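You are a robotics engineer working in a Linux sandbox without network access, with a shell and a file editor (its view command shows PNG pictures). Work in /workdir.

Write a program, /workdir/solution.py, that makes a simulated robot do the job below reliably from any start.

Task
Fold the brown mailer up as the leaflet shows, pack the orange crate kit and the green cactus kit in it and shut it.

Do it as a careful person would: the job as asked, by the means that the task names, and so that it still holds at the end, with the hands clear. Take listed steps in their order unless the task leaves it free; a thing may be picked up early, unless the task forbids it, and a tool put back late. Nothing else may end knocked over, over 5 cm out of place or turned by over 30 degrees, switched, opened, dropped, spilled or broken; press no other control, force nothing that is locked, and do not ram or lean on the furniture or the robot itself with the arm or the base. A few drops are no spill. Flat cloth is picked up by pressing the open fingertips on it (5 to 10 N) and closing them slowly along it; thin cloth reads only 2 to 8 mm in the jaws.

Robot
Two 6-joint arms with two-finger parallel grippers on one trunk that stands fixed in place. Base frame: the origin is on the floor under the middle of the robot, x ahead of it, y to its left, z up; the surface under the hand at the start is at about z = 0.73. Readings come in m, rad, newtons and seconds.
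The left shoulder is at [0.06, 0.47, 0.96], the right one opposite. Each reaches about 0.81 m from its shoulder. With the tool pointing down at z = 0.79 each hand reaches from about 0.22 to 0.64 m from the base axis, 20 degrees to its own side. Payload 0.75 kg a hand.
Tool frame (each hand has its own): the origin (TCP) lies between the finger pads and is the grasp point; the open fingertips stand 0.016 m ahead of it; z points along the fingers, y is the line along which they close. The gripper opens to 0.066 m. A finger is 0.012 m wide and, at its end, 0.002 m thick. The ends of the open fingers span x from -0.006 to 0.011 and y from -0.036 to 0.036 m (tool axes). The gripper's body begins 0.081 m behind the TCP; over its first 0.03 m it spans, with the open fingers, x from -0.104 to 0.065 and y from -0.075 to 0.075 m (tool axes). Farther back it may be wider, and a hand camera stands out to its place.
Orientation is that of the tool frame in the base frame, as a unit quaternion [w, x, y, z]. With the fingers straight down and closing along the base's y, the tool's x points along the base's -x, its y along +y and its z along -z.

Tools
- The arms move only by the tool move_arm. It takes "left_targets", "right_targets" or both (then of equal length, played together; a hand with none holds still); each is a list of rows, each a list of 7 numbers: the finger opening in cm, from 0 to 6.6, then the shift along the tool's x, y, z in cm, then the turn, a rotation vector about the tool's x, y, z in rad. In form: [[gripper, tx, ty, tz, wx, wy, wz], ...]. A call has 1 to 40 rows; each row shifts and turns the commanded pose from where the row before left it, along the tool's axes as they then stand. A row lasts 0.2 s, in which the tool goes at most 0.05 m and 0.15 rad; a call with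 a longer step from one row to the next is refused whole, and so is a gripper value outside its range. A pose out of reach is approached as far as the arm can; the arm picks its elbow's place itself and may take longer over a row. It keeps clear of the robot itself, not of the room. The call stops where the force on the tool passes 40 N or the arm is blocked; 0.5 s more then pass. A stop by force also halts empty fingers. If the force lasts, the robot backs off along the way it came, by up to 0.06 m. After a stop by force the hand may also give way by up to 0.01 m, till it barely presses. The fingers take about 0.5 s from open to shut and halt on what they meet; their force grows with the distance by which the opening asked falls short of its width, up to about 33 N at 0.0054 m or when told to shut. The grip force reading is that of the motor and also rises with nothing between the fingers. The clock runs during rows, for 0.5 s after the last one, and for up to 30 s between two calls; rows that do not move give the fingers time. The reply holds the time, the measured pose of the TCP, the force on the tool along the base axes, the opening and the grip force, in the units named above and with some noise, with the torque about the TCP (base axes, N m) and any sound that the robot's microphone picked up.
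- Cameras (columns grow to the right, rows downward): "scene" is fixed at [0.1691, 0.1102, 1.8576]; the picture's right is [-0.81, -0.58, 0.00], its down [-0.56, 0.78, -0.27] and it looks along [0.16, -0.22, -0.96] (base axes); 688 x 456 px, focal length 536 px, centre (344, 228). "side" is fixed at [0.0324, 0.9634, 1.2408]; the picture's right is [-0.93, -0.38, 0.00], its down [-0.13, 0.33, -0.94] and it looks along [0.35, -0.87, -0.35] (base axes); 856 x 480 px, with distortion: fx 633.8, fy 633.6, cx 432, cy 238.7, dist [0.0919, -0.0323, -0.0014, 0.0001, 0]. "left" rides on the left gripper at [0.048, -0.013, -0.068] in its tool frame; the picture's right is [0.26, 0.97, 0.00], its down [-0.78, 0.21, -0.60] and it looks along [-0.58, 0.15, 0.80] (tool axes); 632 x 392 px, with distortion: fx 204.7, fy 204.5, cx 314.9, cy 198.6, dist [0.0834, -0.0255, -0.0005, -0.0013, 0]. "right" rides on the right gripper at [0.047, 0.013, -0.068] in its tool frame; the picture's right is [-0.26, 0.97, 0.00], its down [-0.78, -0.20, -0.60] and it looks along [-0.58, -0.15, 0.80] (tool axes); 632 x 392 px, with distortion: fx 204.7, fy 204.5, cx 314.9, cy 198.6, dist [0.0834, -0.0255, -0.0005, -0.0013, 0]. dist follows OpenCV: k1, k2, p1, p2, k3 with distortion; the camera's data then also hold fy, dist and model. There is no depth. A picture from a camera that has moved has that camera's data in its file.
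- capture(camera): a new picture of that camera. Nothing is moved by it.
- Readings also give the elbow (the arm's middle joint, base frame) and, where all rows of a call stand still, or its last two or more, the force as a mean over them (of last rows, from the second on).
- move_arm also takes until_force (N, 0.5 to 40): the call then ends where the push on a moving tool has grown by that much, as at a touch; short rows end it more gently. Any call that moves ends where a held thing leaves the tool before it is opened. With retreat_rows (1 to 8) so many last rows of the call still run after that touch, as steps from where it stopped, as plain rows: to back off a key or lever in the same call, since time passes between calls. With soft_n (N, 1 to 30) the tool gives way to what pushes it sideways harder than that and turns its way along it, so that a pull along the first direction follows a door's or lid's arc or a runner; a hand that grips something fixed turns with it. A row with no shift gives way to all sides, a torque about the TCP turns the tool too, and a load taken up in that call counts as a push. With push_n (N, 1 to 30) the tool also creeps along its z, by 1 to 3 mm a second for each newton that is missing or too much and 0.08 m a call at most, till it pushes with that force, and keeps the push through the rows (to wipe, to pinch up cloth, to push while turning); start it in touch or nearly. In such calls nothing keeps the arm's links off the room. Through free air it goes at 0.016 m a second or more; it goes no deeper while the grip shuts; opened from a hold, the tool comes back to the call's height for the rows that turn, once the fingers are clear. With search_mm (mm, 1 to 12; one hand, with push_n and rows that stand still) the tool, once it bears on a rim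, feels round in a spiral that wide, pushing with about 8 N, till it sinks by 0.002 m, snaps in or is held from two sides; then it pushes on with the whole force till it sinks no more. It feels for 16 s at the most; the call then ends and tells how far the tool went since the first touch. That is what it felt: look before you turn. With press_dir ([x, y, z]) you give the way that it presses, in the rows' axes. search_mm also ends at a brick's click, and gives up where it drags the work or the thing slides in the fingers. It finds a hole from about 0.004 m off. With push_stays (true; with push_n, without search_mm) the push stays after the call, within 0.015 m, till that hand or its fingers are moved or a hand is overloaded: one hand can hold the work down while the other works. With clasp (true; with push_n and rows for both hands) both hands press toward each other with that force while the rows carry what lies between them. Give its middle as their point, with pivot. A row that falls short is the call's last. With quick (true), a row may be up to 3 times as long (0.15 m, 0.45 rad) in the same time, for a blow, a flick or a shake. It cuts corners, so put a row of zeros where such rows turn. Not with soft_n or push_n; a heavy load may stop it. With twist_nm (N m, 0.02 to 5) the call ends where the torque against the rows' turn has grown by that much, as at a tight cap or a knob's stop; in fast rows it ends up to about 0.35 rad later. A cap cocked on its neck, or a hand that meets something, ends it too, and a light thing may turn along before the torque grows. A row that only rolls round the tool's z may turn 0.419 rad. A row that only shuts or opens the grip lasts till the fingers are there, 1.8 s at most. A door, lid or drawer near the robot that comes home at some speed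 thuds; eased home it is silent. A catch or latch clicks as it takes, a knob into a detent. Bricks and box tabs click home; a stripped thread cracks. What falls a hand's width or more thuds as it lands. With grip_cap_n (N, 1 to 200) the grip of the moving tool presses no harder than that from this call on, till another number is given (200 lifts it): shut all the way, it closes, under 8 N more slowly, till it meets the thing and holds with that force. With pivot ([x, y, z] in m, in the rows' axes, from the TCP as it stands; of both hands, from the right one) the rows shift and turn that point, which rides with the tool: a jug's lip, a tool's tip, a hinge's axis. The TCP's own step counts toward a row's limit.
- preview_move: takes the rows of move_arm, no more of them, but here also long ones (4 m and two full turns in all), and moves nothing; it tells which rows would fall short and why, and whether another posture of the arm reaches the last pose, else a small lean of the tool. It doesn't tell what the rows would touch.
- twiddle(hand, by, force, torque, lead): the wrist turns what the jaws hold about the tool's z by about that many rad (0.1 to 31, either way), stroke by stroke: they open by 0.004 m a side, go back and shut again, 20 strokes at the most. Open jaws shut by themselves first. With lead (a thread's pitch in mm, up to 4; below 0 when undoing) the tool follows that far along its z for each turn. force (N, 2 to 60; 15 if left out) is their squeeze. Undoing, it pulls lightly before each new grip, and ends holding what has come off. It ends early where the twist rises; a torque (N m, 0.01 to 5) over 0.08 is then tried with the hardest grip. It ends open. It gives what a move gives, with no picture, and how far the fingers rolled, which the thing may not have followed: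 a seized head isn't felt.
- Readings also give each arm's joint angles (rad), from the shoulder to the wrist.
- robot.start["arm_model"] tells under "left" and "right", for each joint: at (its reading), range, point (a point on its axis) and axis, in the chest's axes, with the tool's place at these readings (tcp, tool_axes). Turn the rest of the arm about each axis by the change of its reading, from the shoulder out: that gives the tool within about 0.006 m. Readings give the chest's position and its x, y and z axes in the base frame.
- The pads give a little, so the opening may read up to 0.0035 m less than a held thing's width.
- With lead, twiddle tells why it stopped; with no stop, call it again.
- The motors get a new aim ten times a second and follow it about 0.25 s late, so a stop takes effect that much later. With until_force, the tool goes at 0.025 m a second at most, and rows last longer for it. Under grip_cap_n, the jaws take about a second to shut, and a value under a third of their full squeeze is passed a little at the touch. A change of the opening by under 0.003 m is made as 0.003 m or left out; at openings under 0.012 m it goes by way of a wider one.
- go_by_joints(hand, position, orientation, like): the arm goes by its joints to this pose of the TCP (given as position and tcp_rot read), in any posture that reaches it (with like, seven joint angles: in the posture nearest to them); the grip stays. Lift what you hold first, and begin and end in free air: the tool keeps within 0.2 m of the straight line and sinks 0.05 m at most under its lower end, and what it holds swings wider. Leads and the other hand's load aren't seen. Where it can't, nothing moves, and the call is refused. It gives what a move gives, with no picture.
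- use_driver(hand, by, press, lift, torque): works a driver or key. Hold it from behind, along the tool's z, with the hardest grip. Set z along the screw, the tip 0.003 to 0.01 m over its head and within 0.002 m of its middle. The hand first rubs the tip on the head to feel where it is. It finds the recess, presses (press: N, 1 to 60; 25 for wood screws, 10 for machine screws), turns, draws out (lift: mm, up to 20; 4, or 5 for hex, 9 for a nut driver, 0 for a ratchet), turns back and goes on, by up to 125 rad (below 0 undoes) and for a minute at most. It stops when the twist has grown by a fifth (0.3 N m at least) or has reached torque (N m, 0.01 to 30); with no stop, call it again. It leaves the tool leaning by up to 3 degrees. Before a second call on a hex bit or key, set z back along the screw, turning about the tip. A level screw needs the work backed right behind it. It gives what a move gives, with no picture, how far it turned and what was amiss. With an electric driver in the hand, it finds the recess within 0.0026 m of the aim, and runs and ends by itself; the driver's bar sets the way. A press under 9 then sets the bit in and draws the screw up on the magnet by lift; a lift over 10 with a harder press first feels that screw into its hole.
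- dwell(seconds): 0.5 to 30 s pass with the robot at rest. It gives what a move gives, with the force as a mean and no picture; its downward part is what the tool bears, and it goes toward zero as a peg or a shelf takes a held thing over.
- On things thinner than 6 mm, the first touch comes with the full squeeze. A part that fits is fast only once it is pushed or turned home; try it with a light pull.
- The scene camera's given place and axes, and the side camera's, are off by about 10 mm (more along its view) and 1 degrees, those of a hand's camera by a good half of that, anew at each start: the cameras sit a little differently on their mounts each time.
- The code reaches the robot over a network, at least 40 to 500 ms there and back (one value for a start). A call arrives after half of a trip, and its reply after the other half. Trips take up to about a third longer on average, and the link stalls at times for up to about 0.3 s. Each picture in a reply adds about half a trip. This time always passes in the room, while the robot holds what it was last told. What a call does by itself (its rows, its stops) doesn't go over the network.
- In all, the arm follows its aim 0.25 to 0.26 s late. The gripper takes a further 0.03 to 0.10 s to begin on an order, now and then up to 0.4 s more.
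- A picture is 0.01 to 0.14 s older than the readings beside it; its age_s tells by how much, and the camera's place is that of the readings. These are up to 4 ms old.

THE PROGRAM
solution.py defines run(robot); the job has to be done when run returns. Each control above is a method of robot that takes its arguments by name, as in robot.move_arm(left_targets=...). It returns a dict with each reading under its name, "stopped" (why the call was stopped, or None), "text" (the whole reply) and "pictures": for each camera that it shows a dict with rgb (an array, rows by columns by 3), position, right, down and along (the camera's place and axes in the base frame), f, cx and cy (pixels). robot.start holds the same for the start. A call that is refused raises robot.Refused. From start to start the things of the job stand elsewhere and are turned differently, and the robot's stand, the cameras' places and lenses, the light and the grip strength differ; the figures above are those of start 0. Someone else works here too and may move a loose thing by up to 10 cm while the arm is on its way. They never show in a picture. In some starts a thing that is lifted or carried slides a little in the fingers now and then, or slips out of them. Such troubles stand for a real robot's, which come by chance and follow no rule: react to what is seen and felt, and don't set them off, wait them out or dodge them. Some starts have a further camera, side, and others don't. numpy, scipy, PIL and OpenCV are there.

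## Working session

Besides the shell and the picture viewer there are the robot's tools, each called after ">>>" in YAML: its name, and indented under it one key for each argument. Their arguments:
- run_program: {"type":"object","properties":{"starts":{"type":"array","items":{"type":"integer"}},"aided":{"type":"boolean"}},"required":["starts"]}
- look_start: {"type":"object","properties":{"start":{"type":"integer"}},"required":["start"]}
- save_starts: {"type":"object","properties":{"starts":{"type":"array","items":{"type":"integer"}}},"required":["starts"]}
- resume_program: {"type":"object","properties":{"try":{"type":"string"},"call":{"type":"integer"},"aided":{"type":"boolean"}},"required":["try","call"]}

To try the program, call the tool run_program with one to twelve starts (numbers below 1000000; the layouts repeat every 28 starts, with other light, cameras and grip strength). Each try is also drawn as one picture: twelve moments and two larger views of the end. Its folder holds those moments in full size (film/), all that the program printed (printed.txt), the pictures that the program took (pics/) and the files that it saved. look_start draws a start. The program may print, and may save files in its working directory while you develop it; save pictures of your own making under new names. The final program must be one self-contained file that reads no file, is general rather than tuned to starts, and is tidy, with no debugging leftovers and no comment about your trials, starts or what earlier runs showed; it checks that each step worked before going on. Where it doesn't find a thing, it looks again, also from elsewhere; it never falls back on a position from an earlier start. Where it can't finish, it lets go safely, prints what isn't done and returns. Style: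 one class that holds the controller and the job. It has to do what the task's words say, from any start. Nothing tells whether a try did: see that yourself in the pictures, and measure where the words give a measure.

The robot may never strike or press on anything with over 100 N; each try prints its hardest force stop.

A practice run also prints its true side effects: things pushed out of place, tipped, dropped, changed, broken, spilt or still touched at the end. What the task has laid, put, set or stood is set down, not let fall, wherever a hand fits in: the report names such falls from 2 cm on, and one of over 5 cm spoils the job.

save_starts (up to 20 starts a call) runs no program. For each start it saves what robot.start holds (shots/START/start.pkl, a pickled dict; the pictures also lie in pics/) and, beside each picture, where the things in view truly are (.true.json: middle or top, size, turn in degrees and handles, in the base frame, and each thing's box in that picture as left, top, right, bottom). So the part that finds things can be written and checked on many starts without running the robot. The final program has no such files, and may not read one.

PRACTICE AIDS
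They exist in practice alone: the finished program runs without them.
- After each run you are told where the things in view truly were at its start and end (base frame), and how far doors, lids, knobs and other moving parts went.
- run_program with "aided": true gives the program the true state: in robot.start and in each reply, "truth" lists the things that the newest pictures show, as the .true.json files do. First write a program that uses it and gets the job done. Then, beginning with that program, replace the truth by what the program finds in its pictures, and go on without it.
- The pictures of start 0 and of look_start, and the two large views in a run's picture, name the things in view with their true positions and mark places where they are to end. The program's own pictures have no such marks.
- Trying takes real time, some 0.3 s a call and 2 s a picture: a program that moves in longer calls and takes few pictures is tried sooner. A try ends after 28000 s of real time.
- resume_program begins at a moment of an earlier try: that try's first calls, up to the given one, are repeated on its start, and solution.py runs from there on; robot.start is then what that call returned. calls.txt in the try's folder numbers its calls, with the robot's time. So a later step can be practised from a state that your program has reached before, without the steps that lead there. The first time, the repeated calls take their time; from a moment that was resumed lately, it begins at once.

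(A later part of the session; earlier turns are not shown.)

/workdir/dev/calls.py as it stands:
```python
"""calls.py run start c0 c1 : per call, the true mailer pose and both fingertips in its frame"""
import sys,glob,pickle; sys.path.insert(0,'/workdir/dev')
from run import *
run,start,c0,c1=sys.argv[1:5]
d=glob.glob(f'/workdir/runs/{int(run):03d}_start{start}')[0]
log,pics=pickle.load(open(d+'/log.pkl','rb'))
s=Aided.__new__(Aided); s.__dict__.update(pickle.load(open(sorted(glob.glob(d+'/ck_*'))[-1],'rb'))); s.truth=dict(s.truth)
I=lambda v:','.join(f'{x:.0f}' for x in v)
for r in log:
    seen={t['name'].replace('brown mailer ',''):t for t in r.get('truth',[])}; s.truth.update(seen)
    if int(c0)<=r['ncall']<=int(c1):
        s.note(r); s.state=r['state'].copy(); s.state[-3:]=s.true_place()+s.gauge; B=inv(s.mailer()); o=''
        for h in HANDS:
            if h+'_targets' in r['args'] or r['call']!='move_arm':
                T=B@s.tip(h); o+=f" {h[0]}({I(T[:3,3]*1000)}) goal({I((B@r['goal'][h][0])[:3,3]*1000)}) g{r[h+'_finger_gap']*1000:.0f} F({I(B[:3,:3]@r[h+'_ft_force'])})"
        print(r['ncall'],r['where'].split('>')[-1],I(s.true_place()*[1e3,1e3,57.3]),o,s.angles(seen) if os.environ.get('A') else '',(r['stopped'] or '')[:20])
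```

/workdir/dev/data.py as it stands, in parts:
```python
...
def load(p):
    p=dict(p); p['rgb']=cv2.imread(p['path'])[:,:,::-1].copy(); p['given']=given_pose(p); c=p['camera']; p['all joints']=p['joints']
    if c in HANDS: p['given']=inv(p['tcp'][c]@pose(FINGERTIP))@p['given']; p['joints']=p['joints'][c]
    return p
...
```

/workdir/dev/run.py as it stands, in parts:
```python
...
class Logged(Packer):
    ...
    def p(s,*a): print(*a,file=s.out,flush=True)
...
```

```bash
cd /workdir; cat > tmp/kitbox.py <<'E'
import pickle,sys
import numpy as np
for s in sys.argv[2:]:
    rep,pics=pickle.load(open(f'runs/{sys.argv[1]}_start{s}/log.pkl','rb'))
    print('==',s); last=''
    allr=sorted([(r['ncall'],r['where'],{t['name'].replace('brown mailer ',''):t for t in r.get('truth',[])}) for r in rep]+[(p['ncall'],p['where'],p['truth']) for p in pics],key=lambda a:a[0])
    for n,w,T in allr:
        m=T.get('brown mailer')
        if not m: continue
        o=''
        for k in ('orange crate kit','green cactus kit'):
            if k in T:
                d=np.subtract(T[k]['centre'],m['centre'])[:2]*1000; a=np.radians(m['yaw']); R=np.array([[np.cos(a),np.sin(a)],[-np.sin(a),np.cos(a)]]); d=R@d
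                if abs(d).max()<60 and T[k]['centre'][2]<0.75: o+=f" {k[0]} {d[0]:.0f},{d[1]:.0f} yaw{(T[k]['yaw']-m['yaw'])%180-90:.0f}"
        if o and o!=last: print(n,w,o); last=o
E
python3 tmp/kitbox.py 112 207 205 197 201 210 221 | cut -c1-120; for s in 205 197 207 210 221; do python3 dev/calls.py 112 $s 700 940 | grep -E "tuck_in:199[12]|shut_lid:2011" | cut -c1-120; done
```

```text
== 207
620 pack>set_down:1408  o 32,-12 yaw0
621 set_down>grip:861  o 30,-12 yaw-2
622 pack:1490  o 25,-12 yaw-2
648 pack>set_down:1408  o 25,-12 yaw-2 g -26,3 yaw-1
649 set_down>grip:861  o 31,-12 yaw-1 g -27,3 yaw0
650 pack:1490  o 31,-12 yaw-2 g -28,4 yaw-1
662 fold_wing>hold_rim:1929  o 31,-12 yaw-2 g -29,3 yaw-1
663 fold_wing:1946  o 30,-12 yaw-2 g -29,3 yaw-1
666 fold_wing>crease:1216  o 31,-12 yaw-2 g -28,3 yaw-1
670 fold_wing>crease:1221  o 31,-13 yaw-1 g -28,2 yaw-1
673 fold_wing:1948  o 31,-12 yaw-1 g -28,2 yaw-1
678 fold_wing:1954  o 31,-12 yaw-1 g -28,3 yaw0
679 fold_wing:1955  o 31,-11 yaw-1 g -28,3 yaw0
685 hold_rim>leave_rim:1935  o 30,-11 yaw-1 g -29,3 yaw-1
692 bend_tuck:1963  o 30,-12 yaw-1 g -29,2 yaw-1
693 bend_tuck>crease:1215  o 31,-12 yaw-1 g -28,2 yaw-1
697 bend_tuck>crease:1218  o 31,-12 yaw-1 g -28,3 yaw-1
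699 bend_tuck>crease:1221  o 31,-13 yaw-1 g -29,3 yaw-1
701 bend_tuck>crease:1224  o 31,-12 yaw-1 g -29,3 yaw-1
706   o 31,-12 yaw-1 g -28,2 yaw-1
707 fold_wing:1946  o 31,-12 yaw-1 g -28,2 yaw0
714 fold_wing>crease:1221  o 30,-11 yaw-1 g -28,3 yaw0
715 crease>grip:861  o 31,-12 yaw-1 g -28,3 yaw0
721 fold_wing:1953  o 31,-11 yaw-1 g -28,3 yaw0
723 fold_wing:1955  o 30,-11 yaw-1 g -29,3 yaw0
724 fold_wing>stand_by:1109  o 30,-12 yaw-1 g -29,2 yaw0
734 shut_lid>tuck_in:1999  o 31,-12 yaw-1 g -28,3 yaw-1
736 shut_lid:2011  o 30,-11 yaw-1 g -29,2 yaw0
737 shut_lid>lift:1126  o 30,-12 yaw-1 g -29,2 yaw0
746 shut_lid>hold_rim:1929  o 31,-11 yaw-1 g -29,2 yaw0
747 shut_lid>tuck_in:1991  o 31,-12 yaw-1 g -29,2 yaw0
748 shut_lid>tuck_in:1992  o 30,-8 yaw-2 g -29,4 yaw-1
749 shut_lid>tuck_in:1996  o 32,-10 yaw-3 g -29,3 yaw-1
750 shut_lid>tuck_in:1996  o 32,-10 yaw-3 g -30,3 yaw-1
751 shut_lid>tuck_in:1996  o 32,-10 yaw-3 g -29,3 yaw-1
755 shut_lid>lift:1126  o 32,-10 yaw-3 g -30,3 yaw-1
764 shut_lid>hold_rim:1929  o 32,-10 yaw-3 g -29,3 yaw-1
765 shut_lid>tuck_in:1991  o 32,-10 yaw-3 g -30,2 yaw0
766 shut_lid>tuck_in:1992  o 31,-7 yaw-2 g -29,2 yaw0
771 shut_lid>leave_rim:1935  o 31,-7 yaw-2 g -30,2 yaw0
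== 205
598 pack>set_down:1408  o 25,6 yaw0
599 set_down>grip:861  o 24,6 yaw0
624 pack>set_down:1408  o 24,7 yaw0 g -30,6 yaw0
625 set_down>grip:861  o 30,7 yaw0 g -31,6 yaw0
626 pack:1490  o 31,7 yaw0 g -30,6 yaw0
638 fold_wing>hold_rim:1929  o 30,7 yaw0 g -30,6 yaw0
639 fold_wing:1946  o 30,7 yaw0 g -31,6 yaw0
644 fold_wing>crease:1218  o 31,7 yaw0 g -30,6 yaw0
649 fold_wing:1948  o 30,7 yaw0 g -30,6 yaw0
654 fold_wing:1954  o 31,8 yaw0 g -30,5 yaw0
655 fold_wing:1955  o 30,8 yaw0 g -30,6 yaw0
661 hold_rim>leave_rim:1935  o 31,8 yaw0 g -30,6 yaw0
669 bend_tuck>crease:1215  o 30,8 yaw0 g -31,6 yaw0
673 bend_tuck>crease:1218  o 30,8 yaw0 g -30,6 yaw0
674 pinch>grip:861  o 31,7 yaw0 g -30,5 yaw0
675 bend_tuck>crease:1221  o 30,8 yaw1 g -31,5 yaw1
678 bend_tuck>stand_by:1109  o 31,7 yaw0 g -30,6 yaw0
688 fold_wing>crease:1218  o 31,7 yaw0 g -30,7 yaw0
690 fold_wing>crease:1221  o 30,8 yaw1 g -30,6 yaw0
691 crease>grip:861  o 31,8 yaw1 g -30,6 yaw0
698 fold_wing:1954  o 30,7 yaw1 g -31,6 yaw0
700 fold_wing>stand_by:1109  o 30,8 yaw1 g -31,6 yaw0
710 shut_lid>tuck_in:1999  o 31,7 yaw0 g -30,6 yaw0
712 shut_lid:2011  o 31,8 yaw1 g -30,5 yaw0
== 197
584 pack>set_down:1408  o 28,3 yaw-1
585 set_down>grip:861  o 28,4 yaw-1
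586 pack:1490  o 23,3 yaw-2
611 set_down>grip:861  o 24,4 yaw-2 g -29,-0 yaw-1
612 pack:1490  o 23,3 yaw-2 g -29,-1 yaw-1
628 fold_wing>crease:1216  o 24,3 yaw-2 g -28,-1 yaw-1
630 fold_wing>crease:1218  o 24,4 yaw-2 g -29,0 yaw-1
632 fold_wing>crease:1221  o 23,3 yaw-2 g -29,-1 yaw-1
640 fold_wing:1954  o 24,3 yaw-2 g -29,-1 yaw-1
647 fold_wing:1949  o 24,4 yaw-2 g -29,-1 yaw-1
650 fold_wing:1953  o 23,4 yaw-2 g -29,-1 yaw-1
651 fold_wing:1954  o 23,3 yaw-2 g -29,-2 yaw-1
652 fold_wing:1955  o 24,3 yaw-2 g -28,-1 yaw-1
657   o 24,3 yaw-2 g -29,-2 yaw-1
658 hold_rim>leave_rim:1935  o 23,3 yaw-2 g -29,-2 yaw-1
665 bend_tuck:1963  o 23,3 yaw-2 g -29,-1 yaw-1
666 bend_tuck>crease:1215  o 24,3 yaw-2 g -29,-1 yaw-1
672 bend_tuck>crease:1221  o 24,4 yaw-2 g -28,-1 yaw-1
674 bend_tuck>crease:1224  o 23,4 yaw-2 g -29,-1 yaw-1
675 bend_tuck>stand_by:1109  o 23,4 yaw-2 g -29,-0 yaw-1
680 fold_wing:1946  o 23,3 yaw-2 g -29,-1 yaw-1
685 fold_wing>crease:1218  o 24,3 yaw-2 g -29,-1 yaw-1
686 pinch>grip:861  o 24,4 yaw-2 g -29,-0 yaw-1
687 fold_wing>crease:1221  o 23,4 yaw-2 g -29,-0 yaw-1
695 fold_wing:1954  o 23,4 yaw-2 g -29,-1 yaw-1
696 fold_wing:1955  o 23,3 yaw-2 g -29,-1 yaw-1
701 fold_wing:1948  o 23,3 yaw-2 g -29,-1 yaw0
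705 fold_wing:1953  o 24,3 yaw-2 g -29,-1 yaw0
706 fold_wing:1954  o 23,3 yaw-2 g -29,-1 yaw-1
707 fold_wing:1955  o 23,3 yaw-2 g -29,-2 yaw-1
714 shut_lid>tuck_in:1992  o 24,3 yaw-2 g -29,-2 yaw-1
715 shut_lid>tuck_in:1996  o 24,3 yaw-2 g -29,-1 yaw-1
718 shut_lid>tuck_in:1999  o 24,2 yaw-2 g -29,-2 yaw-1
719 shut_lid>leave_rim:1935  o 24,3 yaw-2 g -29,-1 yaw-1
720 shut_lid:2011  o 23,4 yaw-2 g -30,-0 yaw-1
721 shut_lid>lift:1126  o 24,4 yaw-2 g -29,-0 yaw-1
== 201
560 pack>set_down:1408  o 26,3 yaw0
562 pack:1490  o 23,3 yaw-1
590 pack>set_down:1408  o 24,3 yaw-2 g -29,5 yaw-1
591 set_down>grip:861  o 29,3 yaw1 g -29,4 yaw0
592 pack:1490  o 29,2 yaw0 g -29,4 yaw0
604 fold_wing>hold_rim:1929  o 29,3 yaw0 g -29,5 yaw0
610 fold_wing>crease:1218  o 29,2 yaw0 g -29,4 yaw0
612 fold_wing>crease:1221  o 29,3 yaw1 g -29,3 yaw0
613 crease>grip:861  o 28,2 yaw1 g -30,3 yaw0
614 fold_wing>crease:1224  o 29,3 yaw1 g -29,3 yaw0
615 fold_wing:1948  o 29,3 yaw1 g -29,4 yaw0
621 fold_wing:1955  o 29,3 yaw1 g -29,5 yaw0
626 fold_wing:1948  o 29,3 yaw1 g -28,5 yaw0
629 fold_wing:1949  o 29,3 yaw1 g -29,5 yaw0
630 fold_wing:1953  o 29,2 yaw1 g -29,4 yaw0
631 fold_wing:1954  o 29,3 yaw1 g -29,4 yaw0
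635 fold_wing:1958  o 29,4 yaw1 g -29,4 yaw0
642 fold_wing:1954  o 29,3 yaw0 g -29,4 yaw0
643 fold_wing:1955  o 29,3 yaw0 g -29,5 yaw-1
659 bend_tuck>crease:1216  o 29,3 yaw0 g -29,4 yaw-1
661 bend_tuck>crease:1218  o 29,3 yaw0 g -28,5 yaw0
663 bend_tuck>crease:1221  o 29,3 yaw1 g -28,5 yaw0
664 crease>grip:861  o 29,3 yaw1 g -29,4 yaw0
678 fold_wing>crease:1221  o 29,2 yaw0 g -29,4 yaw-1
679 crease>grip:861  o 29,3 yaw0 g -29,4 yaw-1
680 fold_wing>crease:1224  o 29,3 yaw0 g -29,4 yaw0
686 fold_wing:1954  o 29,3 yaw1 g -29,4 yaw0
692   o 29,4 yaw1 g -29,4 yaw0
695 shut_lid>tuck_in:1996  o 29,3 yaw0 g -28,5 yaw0
696 shut_lid>tuck_in:1996  o 29,3 yaw0 g -28,4 yaw0
697 shut_lid>tuck_in:1996  o 29,3 yaw0 g -29,4 yaw0
698 shut_lid>tuck_in:1999  o 29,3 yaw1 g -29,4 yaw0
699 shut_lid>leave_rim:1935  o 29,3 yaw1 g -29,5 yaw0
700 shut_lid:2011  o 30,4 yaw1 g -29,6 yaw-1
701 shut_lid>lift:1126  o 30,4 yaw1 g -30,6 yaw-1
702 shut_lid>stand_by:1109  o 30,4 yaw1 g -29,6 yaw-1
== 210
580 pack>set_down:1408  o 29,2 yaw-1
581 set_down>grip:861  o 29,1 yaw0
582 pack:1490  o 25,1 yaw-2
607 pack>set_down:1408  o 26,2 yaw-2 g -26,2 yaw-1
608 set_down>grip:861  o 31,2 yaw-1 g -28,3 yaw-1
609 pack:1490  o 32,1 yaw-1 g -28,2 yaw-1
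621 fold_wing>hold_rim:1929  o 31,1 yaw-1 g -28,2 yaw-1
627 fold_wing>crease:1218  o 31,1 yaw-1 g -28,3 yaw-1
628 pinch>grip:861  o 32,1 yaw-1 g -27,3 yaw-1
629 fold_wing>crease:1221  o 31,1 yaw-1 g -28,2 yaw-1
632 fold_wing:1948  o 32,1 yaw-1 g -27,2 yaw-1
636 fold_wing:1953  o 32,1 yaw-1 g -28,2 yaw-1
637 fold_wing:1954  o 32,2 yaw-1 g -27,3 yaw-1
638 fold_wing:1955  o 32,2 yaw-1 g -28,3 yaw-1
643 fold_wing:1948  o 31,2 yaw-1 g -28,4 yaw-1
648 fold_wing:1954  o 31,2 yaw-2 g -28,3 yaw-1
649 fold_wing:1955  o 31,2 yaw-1 g -28,2 yaw-1
650 fold_wing>stand_by:1109  o 31,2 yaw-1 g -28,3 yaw-1
659 fold_wing:1954  o 32,2 yaw-1 g -28,3 yaw-1
665   o 31,2 yaw-1 g -28,3 yaw-1
674 bend_tuck>crease:1215  o 32,3 yaw-1 g -28,3 yaw-1
675 bend_tuck>crease:1216  o 32,3 yaw-1 g -27,3 yaw-1
679 pinch>grip:861  o 32,3 yaw-1 g -27,4 yaw-1
680 bend_tuck>crease:1221  o 32,2 yaw-1 g -27,3 yaw-1
683 bend_tuck>stand_by:1109  o 32,1 yaw-1 g -27,2 yaw-1
684 bend_tuck:1966  o 31,1 yaw-1 g -28,2 yaw-1
691 fold_wing>crease:1216  o 31,1 yaw-1 g -28,3 yaw-1
695 fold_wing>crease:1221  o 31,2 yaw-1 g -28,3 yaw-1
697 fold_wing>crease:1224  o 32,2 yaw-1 g -28,3 yaw-1
703 fold_wing:1954  o 32,3 yaw-1 g -27,4 yaw-1
710 shut_lid>tuck_in:1991  o 31,2 yaw-1 g -28,3 yaw-1
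711 shut_lid>tuck_in:1992  o 31,1 yaw-2 g -28,3 yaw-1
714 shut_lid>tuck_in:1996  o 31,1 yaw-1 g -28,3 yaw-1
715 shut_lid>tuck_in:1996  o 32,2 yaw-1 g -28,3 yaw-1
717 shut_lid>leave_rim:1935  o 32,1 yaw-1 g -28,3 yaw-1
718 shut_lid:2011  o 31,1 yaw-2 g -28,3 yaw-1
== 221
828 pack>set_down:1408  o 30,5 yaw1
829 set_down>grip:861  o 30,6 yaw1
830 pack:1490  o 25,5 yaw-2
851 pack>set_down:1408  o 26,5 yaw-2 g -27,4 yaw0
852 set_down>grip:861  o 31,7 yaw0 g -26,5 yaw0
853 pack:1490  o 31,6 yaw0 g -28,4 yaw-1
865 fold_wing>hold_rim:1929  o 31,6 yaw0 g -29,4 yaw-1
867 fold_wing>crease:1215  o 31,7 yaw0 g -29,4 yaw-1
876 fold_wing:1948  o 32,7 yaw0 g -28,4 yaw-1
881 fold_wing:1954  o 31,6 yaw0 g -29,4 yaw-1
887   o 31,7 yaw0 g -29,4 yaw-1
888 hold_rim>leave_rim:1935  o 32,6 yaw0 g -28,3 yaw-1
894 bend_tuck>hold_rim:1929  o 31,7 yaw0 g -29,5 yaw-1
900 bend_tuck>crease:1218  o 31,7 yaw0 g -28,4 yaw-1
901 pinch>grip:861  o 32,7 yaw0 g -28,4 yaw-1
902 bend_tuck>crease:1221  o 31,6 yaw0 g -29,4 yaw-1
905 bend_tuck>stand_by:1109  o 31,6 yaw0 g -28,4 yaw-1
907 bend_tuck:1966  o 31,7 yaw0 g -28,4 yaw-1
909   o 32,7 yaw0 g -28,4 yaw-1
917 fold_wing>crease:1221  o 31,7 yaw0 g -28,4 yaw-1
918 crease>grip:861  o 32,7 yaw0 g -28,4 yaw-1
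924 fold_wing:1953  o 32,6 yaw-1 g -28,4 yaw-2
925 fold_wing:1954  o 32,7 yaw0 g -28,4 yaw-1
935 shut_lid>tuck_in:1996  o 33,7 yaw0 g -28,5 yaw-1
936 shut_lid>tuck_in:1996  o 32,7 yaw0 g -29,4 yaw-1
939 shut_lid:2011  o 32,7 yaw-1 g -29,5 yaw-2
705 tuck_in:1991 375,-10,-90  r(20,65,226) goal(22,67,228) g62 F(9,-10,-3)  
706 tuck_in:1992 375,-10,-90  r(22,46,154) goal(22,48,160) g40 F(-7,9,3)  
712 shut_lid:2011 372,-11,-91  r(25,-37,64) goal(22,-42,64) g66 F(0,-0,10)  
713 tuck_in:1991 378,-20,-91  r(19,67,227) goal(22,70,228) g61 F(9,-10,-2)  
714 tuck_in:1992 378,-20,-91  r(21,46,160) goal(22,50,161) g40 F(-8,10,1)  
720 shut_lid:2011 373,-22,-92  r(23,-40,63) goal(19,-41,64) g66 F(4,-3,12)  
729 tuck_in:1991 377,-26,-90  r(16,66,229) goal(20,70,228) g62 F(9,-13,-3)  
730 tuck_in:1992 377,-26,-90  r(20,48,157) goal(20,50,161) g40 F(-8,11,2)  
736 shut_lid:2011 374,-24,-91  r(22,-38,72) goal(24,-43,64) g66 F(9,-5,20)  
747 tuck_in:1991 376,-24,-91  r(23,-64,66) goal(21,-81,51) g63 F(16,-4,22)  
748 tuck_in:1992 388,-40,-85  r(1,-33,69) goal(0,-42,66) g41 F(-8,5,-1)  
754 shut_lid:2011 389,-40,-85  r(-4,-54,74) goal(-2,-61,64) g66 F(9,-8,22)  
765 tuck_in:1991 391,-40,-85  r(23,-61,66) goal(21,-80,48) g62 F(18,-7,25)  
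766 tuck_in:1992 406,-41,-76  r(6,-38,69) goal(12,-47,64) g40 F(-8,11,-4)  
772 shut_lid:2011 406,-42,-76  r(8,-64,62) goal(8,-64,64) g66 F(5,-7,14)  
710 tuck_in:1991 378,-25,-91  r(19,51,225) goal(21,56,227) g62 F(10,-11,-2)  
711 tuck_in:1992 378,-25,-90  r(21,39,159) goal(22,42,159) g41 F(-5,7,4)  
718 shut_lid:2011 377,-24,-90  r(21,-42,64) goal(21,-44,64) g66 F(7,-6,14)  
932 tuck_in:1991 370,-14,-86  r(22,58,223) goal(22,60,228) g62 F(9,-12,-3)  
933 tuck_in:1992 370,-14,-86  r(23,43,154) goal(22,44,160) g40 F(-5,8,1)  
939 shut_lid:2011 368,-16,-86  r(25,-40,63) goal(20,-45,64) g66 F(6,-5,13)  
```

```bash
cd /workdir; dev/LG 112 207 'lo|lt|li|lfe|lbe|ro|rt|ri|rfe|rbe' | sed -n '/== 13/,/== 15/p' | cut -c1-160; python3 dev/calls.py 112 207 606 624 | cut -c1-150; for s in 205 197 210 221; do grep -A0 -E "held|scene 0" runs/112_start$s/log.txt | grep -v STOPPED | tr '\n' ' '; echo; done
```

```text
== 13 pack the orange kit (call 602, 919s, real cpu 202s)
   locate_kit orange [346. 298.] err [-6.3  3.6] tilt 0
   find_kit orange [349. 296.] err [-3.5  0.8] tilt 0
617 look78 pack:1483 q0.30  | 364,-17,-90 F=89 rw=-4
   held 0.36 [-0.8  6.4]
627 look79 pack:1493 q0.33  | 370,-24,-88 rw=-4
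   scene 0.48 [21.6 -9.6]
== 14 pack the green kit (call 629, 955s, real cpu 209s)
   locate_kit green [350. 466.] err [-1.9 -1.3] tilt 0
   find_kit green [349. 467.] err [-2.6  0.4] tilt 0
645 look82 pack:1483 q0.32  | 370,-24,-88 rw=-4
   held 0.57 [-0.8  4. ]
655 look83 pack:1493 q0.33  | 371,-25,-88 rw=-4
   scene 0.42 [-27.2   3.2]
== 15 fold the left wing (call 657, 993s, real cpu 215s)
606 step_aside:1255 364,-17,-90  l(-368,-57,202) goal(-370,-56,200) g66 F(4,8,0)  
609 take:1394 364,-17,-90  l(-307,-18,58) goal(-312,-20,53) g66 F(1,2,4)  
611 take:1397 364,-17,-90  l(-304,-15,12) goal(-309,-17,7) g66 F(-3,-4,4)  
612 grip:861 364,-17,-90  l(-303,-16,12) goal(-309,-17,7) g49 F(-3,-3,2)  
613 take:1401 364,-17,-90  l(-304,-16,39) goal(-309,-17,37) g49 F(-1,-1,-6)  
614 pack:1481 364,-17,-90  l(-164,-44,97) goal(-163,-41,98) g49 F(7,5,-4)  
618 pack:1487 364,-17,-90  l(26,-26,95) goal(28,-27,95) g49 F(-15,-7,2)  
619 pack:1488 365,-18,-89  l(30,-19,69) goal(27,-19,64) g50 F(-17,-7,4)  
620 set_down:1408 373,-21,-90  l(32,-17,17) goal(24,-14,9) g49 F(-17,-8,4)  
621 grip:861 371,-24,-88  l(28,-15,18) goal(20,-13,9) g57 F(-7,-3,1)  
622 pack:1490 370,-24,-88  l(18,-46,90) goal(20,-47,95) g57 F(18,7,-3)  
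623 pack:1491 370,-24,-88  l(-147,-61,119) goal(-151,-58,120) g57 F(8,3,-2)  
624 stand_by:1109 370,-24,-88  l(-196,-13,161) goal(-197,-13,160) g40 F(7,7,-2)  
   held 0.65 [0.8 1.6] --    scene 0.54 [27.2  7.2] --    held 0.56 [0.8 0.8] --    scene 0.44 [-30.4   5.6] 
--    held 0.62 [-1.6  0.8] --    scene 0.51 [23.2  4. ] --    held 0.54 [-1.6  1.6] --    scene 0.54 [-29.6  -0. ] 
--    held 0.68 [-0.  -3.2] --    scene 0.53 [25.6  1.6] --    held 0.57 [0.  2.4] --    scene 0.46 [-29.6   3.2] -- 
   held 0.66 [1.6 3.2] --    scene 0.58 [23.2  5.6] --    held 0.58 [0.8 1.6] --    scene 0.50 [-26.4   4.8] 
```

```bash
cd /workdir; cat dev/latch.py; python3 dev/latch.py 112 205 201 197 207 210 220 221 203 199 206 214 | cut -c1-330
```

```text
import sys,re
for s in sys.argv[2:]:
    o=''
    for l in open(f'/workdir/runs/{sys.argv[1]}_start{s}/log.txt'):
        m=re.search(r's   (twist|back|closed|up|in|clamped|rocked|opened|tamp|mishap)',l); A=dict(re.findall(r' (\w+)=(-?\d+)',l)); t=re.search(r'\[o([\d.]+) t([\d.]+) tab ([\d.]+)',l)
        if l.startswith('== 11') or l.startswith('== 12'): o+='\n'+s+l[2:5]+': '; h='r' if '11' in l[:6] else 'l'
        if l.startswith('== 13'): break
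        if not m or not o: continue
        k=m[1]
        if k=='twist': o+=f"tw{A.get(h+'t')} "
        if k=='up': o+=f"up(F{A.get('F','')} B{A.get('B','')} o{A.get(h+'o')} t{A.get(h+'t')}) "
        if k=='in' and t: o+=f"in{float(t[2]):.0f} "
        if k=='rocked' and t: o+=f"r{float(t[2]):.0f}"+('!' if 'CLICK' in l else '')
        if k=='opened' and t: o+=f"/{float(t[2]):.0f}{'c' if float(t[3])>79 else ''} "
        if k in('tamp','mishap'): o+=k+('!' if 'CLICK' in l else '')+' '+('\n      ' if k=='mishap' else '')
    print(o,end='')

205 11: tw86 up(F B92 o80 t62) in61 in64 r67/66 r68/64 r67/63 r68/62 r66/61 r80!/79c 
205 12: tw83 up(F88 B89 o90 t51) in99 in76 r81!/81c 
201 11: tw90 up(F B92 o84 t57) in99 in78 r75/75c r81!/80c 
201 12: tw78 up(F89 B89 o90 t51) in99 in74 r80!/80c 
197 11: mishap 
      tw83 up(F B92 o86 t66) in85 in69 r73/68 r80!/80c 
197 12: tw91 up(F88 B89 o90 t54) in99 in76 r82!/81c 
207 11: tw92 up(F B92 o81 t62) in65 in69 r70/69 r79/77c r80!/80c 
207 12: tw89 up(F88 B89 o90 t57) in99 in70 r80!/80c 
210 11: tw93 up(F B92 o84 t73) in78 in73 r70/70 r74/73c r76/76c r79/78c r80!/80c 
210 12: tw79 up(F88 B89 o90 t59) in98 in69 r80!/80c 
220 11: tw86 up(F B92 o78 t66) in50 in60 r63/64 r67/66 r70/68 r72/68 r68/63 r69/65 r67/63 r66/63 mishap 
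      up(F B92 o90 t42) in66 mishap 
      up(F B92 o84 t33) mishap 
      mishap 
      
221 11: tw75 up(F B92 o84 t56) in66 in67 r69/68 r67/62 r62/59 r61/58 r61/57 r61/58 r61/57 r61/58 tamp tamp tamp tamp mishap 
      up(F90 B o90 t38) in52 in59 r70/62 r73/62 r62/57 r63/57 r61/56 r61/57 r60/56 r61/57 mishap 
      up(F90 B o90 t39) in54 in59 r70/62 r74/61 r76/59 r78/60 r76/57 r78/60 r79/74c r80!/78c 
221 12: tw88 up(F88 B88 o90 t51) in99 in81 r79/78c r81!/81c 
203 11: mishap 
      mishap 
      mishap 
      tw92 up(F B92 o83 t68) in81 in70 r71/71 r70/69 r80!/79c 
203 12: tw84 up(F88 B88 o90 t53) in99 in74 r80!/80c 
```

```bash
cd /workdir; cat dev/calls.py; for s in 220 205; do dev/LG 112 $s 'lw|rw|L|T' | sed -n '/== 11/,/== 12/p' | grep -E "twist|back|front|closed| up | in |clamped|rocked|opened" | head -17 | cut -c1-190; echo; done;  dev/LG 112 205 'lw|rw|L|T|ro|rt|ri|rfe|rbe' | sed -n '/== 12/,/== 13/p' | grep -E "twist|back|front|closed| up | in |clamped|rocked|opened" | head -17 | cut -c1-190
```

```text
"""calls.py run start c0 c1 : per call, the true mailer pose and both fingertips in its frame"""
import sys,glob,pickle; sys.path.insert(0,'/workdir/dev')
from run import *
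run,start,c0,c1=sys.argv[1:5]
d=glob.glob(f'/workdir/runs/{int(run):03d}_start{start}')[0]
log,pics=pickle.load(open(d+'/log.pkl','rb'))
s=Aided.__new__(Aided); s.__dict__.update(pickle.load(open(sorted(glob.glob(d+'/ck_*'))[-1],'rb'))); s.truth=dict(s.truth)
I=lambda v:','.join(f'{x:.0f}' for x in v)
for r in log:
    seen={t['name'].replace('brown mailer ',''):t for t in r.get('truth',[])}; s.truth.update(seen)
    if int(c0)<=r['ncall']<=int(c1):
        s.note(r); s.state=r['state'].copy(); s.state[-3:]=s.true_place()+s.gauge; B=inv(s.mailer()); o=''
        for h in HANDS:
            if h+'_targets' in r['args'] or r['call']!='move_arm':
                T=B@s.tip(h); o+=f" {h[0]}({I(T[:3,3]*1000)}) goal({I((B@r['goal'][h][0])[:3,3]*1000)}) g{r[h+'_finger_gap']*1000:.0f} F({I(B[:3,:3]@r[h+'_ft_force'])})"
        print(r['ncall'],r['where'].split('>')[-1],I(s.true_place()*[1e3,1e3,57.3]),o,s.angles(seen) if os.environ.get('A') else '',(r['stopped'] or '')[:20])
386   twist le-8,3,0 g25.3 re1,1,0 g2.4 | 395,-28,-92 F=77 B=58 lfe=87 lbe=82 ro=5 rt=86 ri=8 rfe=84 rbe=83
403   front le-2,2,-3 g38.0 re2,3,1 g2.3 | 396,-23,-91 tilt1 F=89 B=58 lfe=88 lbe=82 ro=30 rt=48 ri=8 rfe=84 rbe=83
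410   back le-3,2,-0 g2.2 re1,3,2 g2.3 | 395,-22,-91 tilt2 F=89 B=92 lfe=88 lbe=88 ro=28 rt=49 ri=8 rfe=84 rbe=88
421   closed le-4,1,-1 g2.0 re1,-2,-1 g56.5 | 397,-20,-89 B=92 lfe=88 lbe=87 ro=68 rt=65 ri=22 rfe=87 rbe=89
422   up le-5,1,-1 g2.0 re4,-1,-3 g57.2 | 392,-15,-93 B=92 lfe=88 lbe=91 ro=78 rt=66 ri=26 rfe=88 rbe=89
423   in le-6,2,-0 g2.0 re4,-2,-5 g37.2 [o88.9 t50.5 tab 61.1,8.7] | 392,-15,-93 F=87 B=92 lfe=88 lbe=91 ro=89 rt=50 ri=110 rfe=89 rbe=90
424   in le-6,2,0 g2.0 re-1,-2,-5 g15.1 [o90.4 t59.7 tab 81.5,3.5] | 392,-15,-93 F=87 B=91 lfe=88 lbe=91 ro=90 rt=60 ri=120 rfe=90 rbe=90
427   clamped le-2,-1,-0 g2.0 re0,-0,-3 g8.8 [o90.3 t61.1 tab 81.5,3.3] | 391,-20,-91 F=87 B=91 lfe=88 lbe=88 ro=90 rt=61 ri=119 rfe=90 rbe=90
428   rocked le-3,-1,-0 g2.0 re1,1,-4 g9.7 [o90.4 t63.1 tab 81.5,3.1] | 391,-20,-91 F=87 B=91 lfe=88 lbe=88 ro=90 rt=63 ri=117 rfe=90 rbe=90
431   opened le-3,-1,-0 g2.0 re3,1,-5 g22.1 [o89.9 t64.5 tab 76.7,3.2] | 392,-20,-91 F=87 B=91 lfe=88 lbe=88 ro=90 rt=64 ri=111 rfe=90 rbe=90
434   clamped le-2,-2,0 g2.0 re0,0,-1 g8.8 [o90.2 t65.0 tab 81.5,2.9] | 392,-21,-90 F=87 B=91 lfe=88 lbe=87 ro=90 rt=65 ri=115 rfe=90 rbe=90
435   rocked le-2,-2,0 g2.0 re1,1,-2 g9.6 [o90.4 t66.6 tab 81.5,2.7] | 392,-21,-90 F=87 B=91 lfe=88 lbe=88 ro=90 rt=67 ri=113 rfe=90 rbe=90
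438   opened le-2,-2,0 g2.0 re2,-1,-5 g22.1 [o89.6 t65.5 tab 73.4,3.5] | 392,-21,-90 F=87 B=91 lfe=88 lbe=88 ro=90 rt=66 ri=107 rfe=90 rbe=90
441   clamped le-2,-2,0 g2.0 re0,0,-0 g8.8 [o89.9 t70.0 tab 81.4,2.4] | 392,-21,-90 B=91 lfe=88 lbe=87 ro=90 rt=70 ri=110 rfe=90 rbe=90
442   rocked le-2,-2,0 g2.0 re1,1,-1 g9.7 [o90.0 t70.2 tab 81.5,2.4] | 392,-21,-90 B=91 lfe=88 lbe=87 ro=90 rt=70 ri=110 rfe=90 rbe=90
445   opened le-2,-2,0 g2.0 re1,-1,-5 g22.2 [o90.3 t68.0 tab 71.1,3.4] | 392,-21,-90 B=91 lfe=88 lbe=88 ro=90 rt=68 ri=103 rfe=90 rbe=90
448   clamped le-3,-2,0 g2.0 re-0,0,-0 g8.8 [o90.0 t68.9 tab 81.5,2.5] | 392,-21,-90 B=91 lfe=88 lbe=87 ro=90 rt=69 ri=111 rfe=90 rbe=90

401   twist le-4,-1,1 g25.9 re-0,0,2 g2.3 | 396,-26,-91 F=80 B=59 lfe=88 lbe=83 ro=6 rt=86 ri=8 rfe=86 rbe=84
418   front le2,2,-2 g38.0 re2,4,4 g2.3 | 400,-27,-91 F=89 B=59 lfe=88 lbe=83 ro=37 rt=43 ri=6 rfe=86 rbe=84
425   back le0,2,3 g2.0 re2,4,5 g2.2 | 401,-27,-91 tilt1 B=92 lfe=88 lbe=90 ro=36 rt=43 ri=6 rfe=86 rbe=88
436   closed le-1,1,3 g2.0 re-1,-2,0 g57.2 | 401,-26,-90 B=92 lfe=88 lbe=89 ro=78 rt=54 ri=17 rfe=88 rbe=89
437   up le-1,1,3 g2.0 re6,3,1 g57.8 | 399,-24,-92 B=92 lfe=88 lbe=91 ro=80 rt=62 ri=25 rfe=89 rbe=89
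438   in le-2,1,4 g2.0 re1,-1,-2 g36.7 [o88.0 t61.2 tab 54.4,10.8] | 399,-24,-92 F=89 B=91 lfe=88 lbe=91 ro=88 rt=61 ri=93 rfe=89 rbe=89
439   in le-2,1,4 g2.0 re-0,-2,-3 g14.2 [o90.1 t63.8 tab 79.9,3.1] | 399,-23,-92 F=89 B=91 lfe=88 lbe=91 ro=90 rt=64 ri=115 rfe=90 rbe=90
442   clamped le0,0,4 g2.0 re0,-1,-2 g8.8 [o90.2 t64.9 tab 81.5,2.9] | 398,-26,-91 F=89 B=91 lfe=88 lbe=90 ro=90 rt=65 ri=115 rfe=90 rbe=90
443   rocked le0,0,4 g2.0 re1,-0,-2 g9.4 [o90.3 t67.4 tab 81.4,2.7] | 398,-26,-91 F=89 B=91 lfe=88 lbe=90 ro=90 rt=67 ri=112 rfe=90 rbe=90
446   opened le-0,-0,4 g2.0 re1,-0,-3 g22.0 [o89.8 t65.5 tab 74.4,3.4] | 398,-26,-91 F=89 B=91 lfe=88 lbe=90 ro=90 rt=66 ri=108 rfe=90 rbe=90
449   clamped le1,-1,4 g2.0 re0,-1,-2 g8.8 [o90.1 t66.1 tab 81.5,2.8] | 398,-27,-91 F=89 B=91 lfe=88 lbe=89 ro=90 rt=66 ri=114 rfe=90 rbe=90
450   rocked le0,-1,4 g2.0 re1,-0,-2 g9.5 [o90.3 t68.1 tab 81.5,2.6] | 398,-27,-91 F=89 B=91 lfe=88 lbe=89 ro=90 rt=68 ri=112 rfe=90 rbe=90
453   opened le0,-1,4 g2.0 re1,-0,-2 g22.0 [o89.7 t64.5 tab 71.6,3.9] | 398,-27,-91 F=89 B=91 lfe=88 lbe=89 ro=90 rt=64 ri=106 rfe=90 rbe=90
456   clamped le1,-1,3 g2.0 re0,-0,-1 g8.8 [o90.2 t64.1 tab 81.5,3.0] | 398,-27,-91 B=91 lfe=88 lbe=89 ro=90 rt=64 ri=116 rfe=90 rbe=90
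457   rocked le1,-2,3 g2.0 re2,-2,-2 g9.4 [o90.3 t67.2 tab 81.4,2.7] | 396,-28,-91 F=89 lfe=88 lbe=89 ro=90 rt=67 ri=113 rfe=90 rbe=90
460   opened le1,-2,3 g2.0 re1,-1,-3 g22.0 [o89.4 t62.7 tab 67.2,5.1] | 396,-28,-91 B=91 lfe=88 lbe=89 ro=89 rt=63 ri=104 rfe=90 rbe=90
463   clamped le1,-2,3 g2.0 re-0,-0,-0 g8.8 [o90.2 t65.1 tab 81.5,2.9] | 397,-27,-91 B=91 lfe=88 lbe=89 ro=90 rt=65 ri=115 rfe=90 rbe=90

533   twist le1,3,3 g2.3 re1,2,1 g26.1 | 393,-34,-92 F=88 B=89 lo=8 lt=83 li=9 lfe=88 lbe=84
542   closed le4,-1,3 g57.2 re1,2,1 g26.3 | 393,-34,-92 F=88 lo=73 lt=54 li=25 lfe=88 lbe=88
543   up le-0,4,2 g57.8 re1,2,1 g26.3 | 393,-34,-92 F=88 B=89 lo=90 lt=51 li=24 lfe=90 lbe=90
544   in le-0,0,-1 g36.9 re1,2,1 g26.3 [o90.3 t99.3 tab 47.3,8.2] | 393,-34,-92 F=88 B=89 lo=90 lt=99 li=49 lfe=90 lbe=90
545   in le1,0,1 g16.0 re1,2,1 g26.3 [o89.2 t76.2 tab 70.7,2.8] | 393,-34,-92 F=88 B=89 lo=89 lt=76 li=94 lfe=89 lbe=89
548   clamped le0,-0,-0 g8.8 re1,2,1 g26.3 [o89.8 t75.4 tab 81.5,1.8] | 393,-33,-92 F=88 B=88 lo=90 lt=75 li=105 lfe=90 lbe=90
549   rocked le-1,-0,-1 g9.7 re1,2,1 g26.3 [o90.4 t81.4 tab 81.4,1.0] CLICK | 393,-33,-92 F=88 B=88 lo=90 lt=81 li=99 lfe=90 lbe=90
552   opened le-3,1,-2 g22.0 re1,2,1 g26.3 [o89.6 t81.1 tab 80.2,1.1] CLICK | 393,-33,-92 F=88 B=89 lo=90 lt=81 li=98 lfe=90 lbe=90
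564   clamped le0,0,-0 g8.3 re0,1,3 g40.3 CLICK | 392,-33,-92 F=89 B=89 lo=90 lt=82 li=99 lfe=90 lbe=90
```

```bash
cd /workdir; for s in 205 201 197 207 210 220 221 203; do echo == $s; dev/LG 112 $s 'lw|rw|L|T' | sed -n '/== 11/,/== 13/p' | grep -E " closed| up " | cut -c1-130 | sed -E 's/ g[0-9.]+//g'; done; python3 dev/calls.py 112 220 418 424 | cut -c1-200;  python3 dev/calls.py 112 205 435 439 | cut -c1-200; python3 dev/calls.py 112 205 541 545 | cut -c1-200
```

```text
== 205
436   closed le-1,1,3 re-1,-2,0 | 401,-26,-90 B=92 lfe=88 lbe=89 ro=78 rt=54 ri=17 rfe=88 rbe=89
437   up le-1,1,3 re6,3,1 | 399,-24,-92 B=92 lfe=88 lbe=91 ro=80 rt=62 ri=25 rfe=89 rbe=89
542   closed le4,-1,3 re1,2,1 | 393,-34,-92 F=88 lo=73 lt=54 li=25 lfe=88 lbe=88 ro=90 rt=76 ri=103 rfe=90 rbe=90
543   up le-0,4,2 re1,2,1 | 393,-34,-92 F=88 B=89 lo=90 lt=51 li=24 lfe=90 lbe=90 ro=90 rt=76 ri=103 rfe=90 rbe=90
== 201
438   closed le-2,0,1 re-4,-0,4 | 397,-11,-89 B=92 lfe=86 lbe=89 ro=69 rt=62 ri=20 rfe=88 rbe=89
439   up le-3,0,1 re0,3,3 | 391,-6,-93 B=92 lfe=86 lbe=93 ro=84 rt=57 ri=23 rfe=89 rbe=89
516   closed le4,-1,2 re-2,2,1 | 395,-21,-93 F=89 lo=77 lt=50 li=22 lfe=88 lbe=88 ro=90 rt=81 ri=98 rfe=90 rbe=90
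517   up le0,2,2 re-2,2,1 | 395,-21,-93 F=89 B=89 lo=90 lt=51 li=23 lfe=90 lbe=90 ro=90 rt=81 ri=98 rfe=90 rbe=90
== 197
386   mishap: the side flap's edge did not come up le7,-14,1 re2,-2,-1 | 389,-8,-89 F=77 B=59 lfe=86 lbe=82 rt=9 rfe=8
453   closed le0,2,2 re0,1,2 | 398,-24,-86 B=92 lfe=87 lbe=90 ro=81 rt=51 ri=3 rfe=89 rbe=89
454   up le0,1,2 re-1,-1,2 | 392,-21,-91 B=92 lfe=86 lbe=94 ro=86 rt=66 ri=11 rfe=89 rbe=89
532   closed le4,2,4 re-1,2,1 | 394,-31,-91 F=88 lo=61 lt=66 li=24 lfe=87 lbe=87 ro=90 rt=79 ri=100 rfe=90 rbe=90
533   up le-1,8,2 re-1,2,1 | 394,-31,-91 F=88 B=89 lo=90 lt=54 li=19 lfe=91 lbe=91 ro=90 rt=79 ri=100 rfe=90 rbe=90
== 207
485   closed le-3,2,4 re-3,-1,1 | 395,-22,-90 B=92 lfe=88 lbe=88 ro=66 rt=66 ri=21 rfe=87 rbe=89
486   up le-4,2,4 re1,-2,-0 | 388,-17,-94 B=92 lfe=88 lbe=92 ro=81 rt=62 ri=24 rfe=89 rbe=89
570   closed le1,1,1 re-2,1,1 | 398,-36,-94 F=88 lo=74 lt=59 li=20 lfe=88 lbe=88 ro=90 rt=80 ri=99 rfe=90 rbe=90
571   up le-1,-0,-0 re-2,1,1 | 398,-36,-94 F=88 B=89 lo=90 lt=57 li=20 lfe=90 lbe=90 ro=90 rt=80 ri=99 rfe=90 rbe=90
== 210
427   closed le-4,2,5 re-1,0,-1 | 402,-13,-91 B=92 lfe=88 lbe=88 ro=82 rt=58 ri=3 rfe=89 rbe=89
428   up le-4,2,5 re2,3,-1 | 399,-10,-93 B=92 lfe=88 lbe=90 ro=84 rt=73 ri=10 rfe=89 rbe=89
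526   closed le1,-2,-2 re-0,3,2 | 399,-33,-92 F=88 lo=84 lt=47 li=19 lfe=89 lbe=89 ro=90 rt=79 ri=100 rfe=90 rbe=90
527   up le-0,-3,-7 re-0,3,2 | 399,-33,-92 F=88 B=89 lo=90 lt=59 li=26 lfe=90 lbe=90 ro=90 rt=79 ri=100 rfe=90 rbe=90
== 220
421   closed le-4,1,-1 re1,-2,-1 | 397,-20,-89 B=92 lfe=88 lbe=87 ro=68 rt=65 ri=22 rfe=87 rbe=89
422   up le-5,1,-1 re4,-1,-3 | 392,-15,-93 B=92 lfe=88 lbe=91 ro=78 rt=66 ri=26 rfe=88 rbe=89
531   closed le-8,6,3 re11,3,-5 | 393,-14,-88 tilt4 B=92 lo=4 lfe=88 lbe=88 ro=86 rt=33 ri=73 rfe=89 rbe=89
532   up le-11,8,3 re-5,-10,-2 | 381,1,-98 B=92 lfe=88 lbe=99 ro=90 rt=42 ri=66 rfe=90 rbe=90
575   closed le-10,6,1 re14,3,-6 | 399,-14,-87 tilt3 B=92 lo=4 lfe=87 lbe=89 ro=81 rt=34 ri=80 rfe=88 rbe=89
576   up le-25,19,1 re17,-2,-14 | 391,22,-100 B=92 lfe=87 lbe=110 ro=84 rt=33 ri=88 rfe=89 rbe=89
== 221
423   closed le-2,0,1 re-1,-1,-0 | 399,-18,-91 B=92 lfe=84 lbe=90 ro=82 rt=44 ri=18 rfe=89 rbe=89
424   up le-2,0,1 re-1,-1,-1 | 394,-14,-94 B=92 lfe=84 lbe=93 ro=84 rt=56 ri=29 rfe=89 rbe=89
540   closed le-1,1,1 re-2,-1,-0 | 398,-27,-87 B=91 lfe=83 lbe=89 ro=55 rt=39 ri=71 rfe=87 rbe=88
541   up le-1,1,1 re2,-1,-3 | 397,-26,-87 F=90 lfe=84 lbe=89 ro=90 rt=38 ri=71 rfe=90 rbe=90
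657   closed le-1,1,1 re-3,-1,0 | 395,-27,-79 B=90 lfe=84 lbe=89 ro=54 rt=39 ri=71 rfe=87 rbe=87
658   up le-1,1,1 re-0,-1,-1 | 394,-27,-79 F=90 lfe=84 lbe=89 ro=90 rt=39 ri=71 rfe=90 rbe=90
777   closed le5,1,3 re2,4,1 | 401,-41,-93 F=88 lo=66 lt=61 li=25 lfe=87 lbe=87 ro=90 rt=76 ri=103 rfe=90 rbe=90
778   up le-1,7,2 re3,4,1 | 401,-41,-93 F=88 B=88 lo=90 lt=51 li=22 lfe=90 lbe=90 ro=90 rt=76 ri=103 rfe=90 rbe=90
== 203
409   mishap: the side flap's edge did not come up le12,-27,2 re1,2,-1 | 381,51,-95 F=73 B=60 lfe=89 lbe=86 rfe=81 rbe
471   mishap: the side flap's edge did not come up le7,-21,2 re-0,1,-1 | 393,46,-95 F=73 B=61 lfe=89 lbe=86 rfe=79 rbe
533   mishap: the side flap's edge did not come up le7,-21,2 re1,0,-2 | 391,39,-95 F=74 B=61 lfe=89 lbe=86 rfe=79 rbe=
625   closed le-2,-1,4 re-1,2,2 | 398,-12,-92 B=92 lfe=90 lbe=88 ro=76 rt=61 ri=8 rfe=88 rbe=89
626   up le-4,-1,4 re-1,3,2 | 393,-5,-96 B=92 lfe=90 lbe=93 ro=83 rt=68 ri=12 rfe=89 rbe=89
710   closed le4,1,5 re-2,1,1 | 394,-36,-92 F=88 lo=73 lt=54 li=23 lfe=90 lbe=88 ro=90 rt=79 ri=100 rfe=90 rbe=90
711   up le-1,2,1 re-2,1,1 | 394,-36,-92 F=88 B=88 lo=90 lt=53 li=23 lfe=90 lbe=90 ro=90 rt=79 ri=100 rfe=90 rbe=90
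420 close_side:1803 396,-20,-90  r(201,4,36) goal(201,9,37) g56 F(-0,1,3)  
421 close_side:1804 397,-20,-89  r(102,4,59) goal(101,6,61) g56 F(3,-0,-6)  
422 roll_over:1812 392,-15,-93  r(75,-8,61) goal(71,-8,64) g57 F(5,2,-3)  
423 roll_over:1819 392,-15,-93  r(81,-2,16) goal(76,-0,21) g37 F(5,-3,4)  
424 roll_over:1819 392,-15,-93  r(87,-2,15) goal(88,0,21) g15 F(-12,5,-8)  
435 close_side:1803 401,-26,-91  r(202,9,36) goal(200,10,37) g57 F(0,2,3)  
436 close_side:1804 401,-26,-90  r(99,6,61) goal(100,7,61) g57 F(2,-0,-5)  
437 roll_over:1812 399,-24,-92  r(73,-9,65) goal(67,-12,64) g58 F(8,-0,-0)  
438 roll_over:1819 399,-24,-92  r(74,-6,20) goal(73,-5,21) g37 F(6,-5,4)  
439 roll_over:1819 399,-23,-92  r(86,-7,17) goal(86,-5,21) g14 F(-9,4,-6)  
541 close_side:1803 393,-34,-92  l(-199,5,36) goal(-200,7,37) g57 F(1,3,2)  
542 close_side:1804 393,-34,-92  l(-96,7,63) goal(-100,7,61) g57 F(-3,-2,-5)  
543 roll_over:1812 393,-34,-92  l(-65,-12,66) goal(-65,-16,64) g58 F(-7,-1,-2)  
544 roll_over:1819 393,-34,-92  l(-71,-9,21) goal(-70,-9,21) g37 F(-9,-5,4)  
545 roll_over:1819 393,-34,-92  l(-81,-9,21) goal(-82,-9,21) g16 F(9,5,-2)  
```

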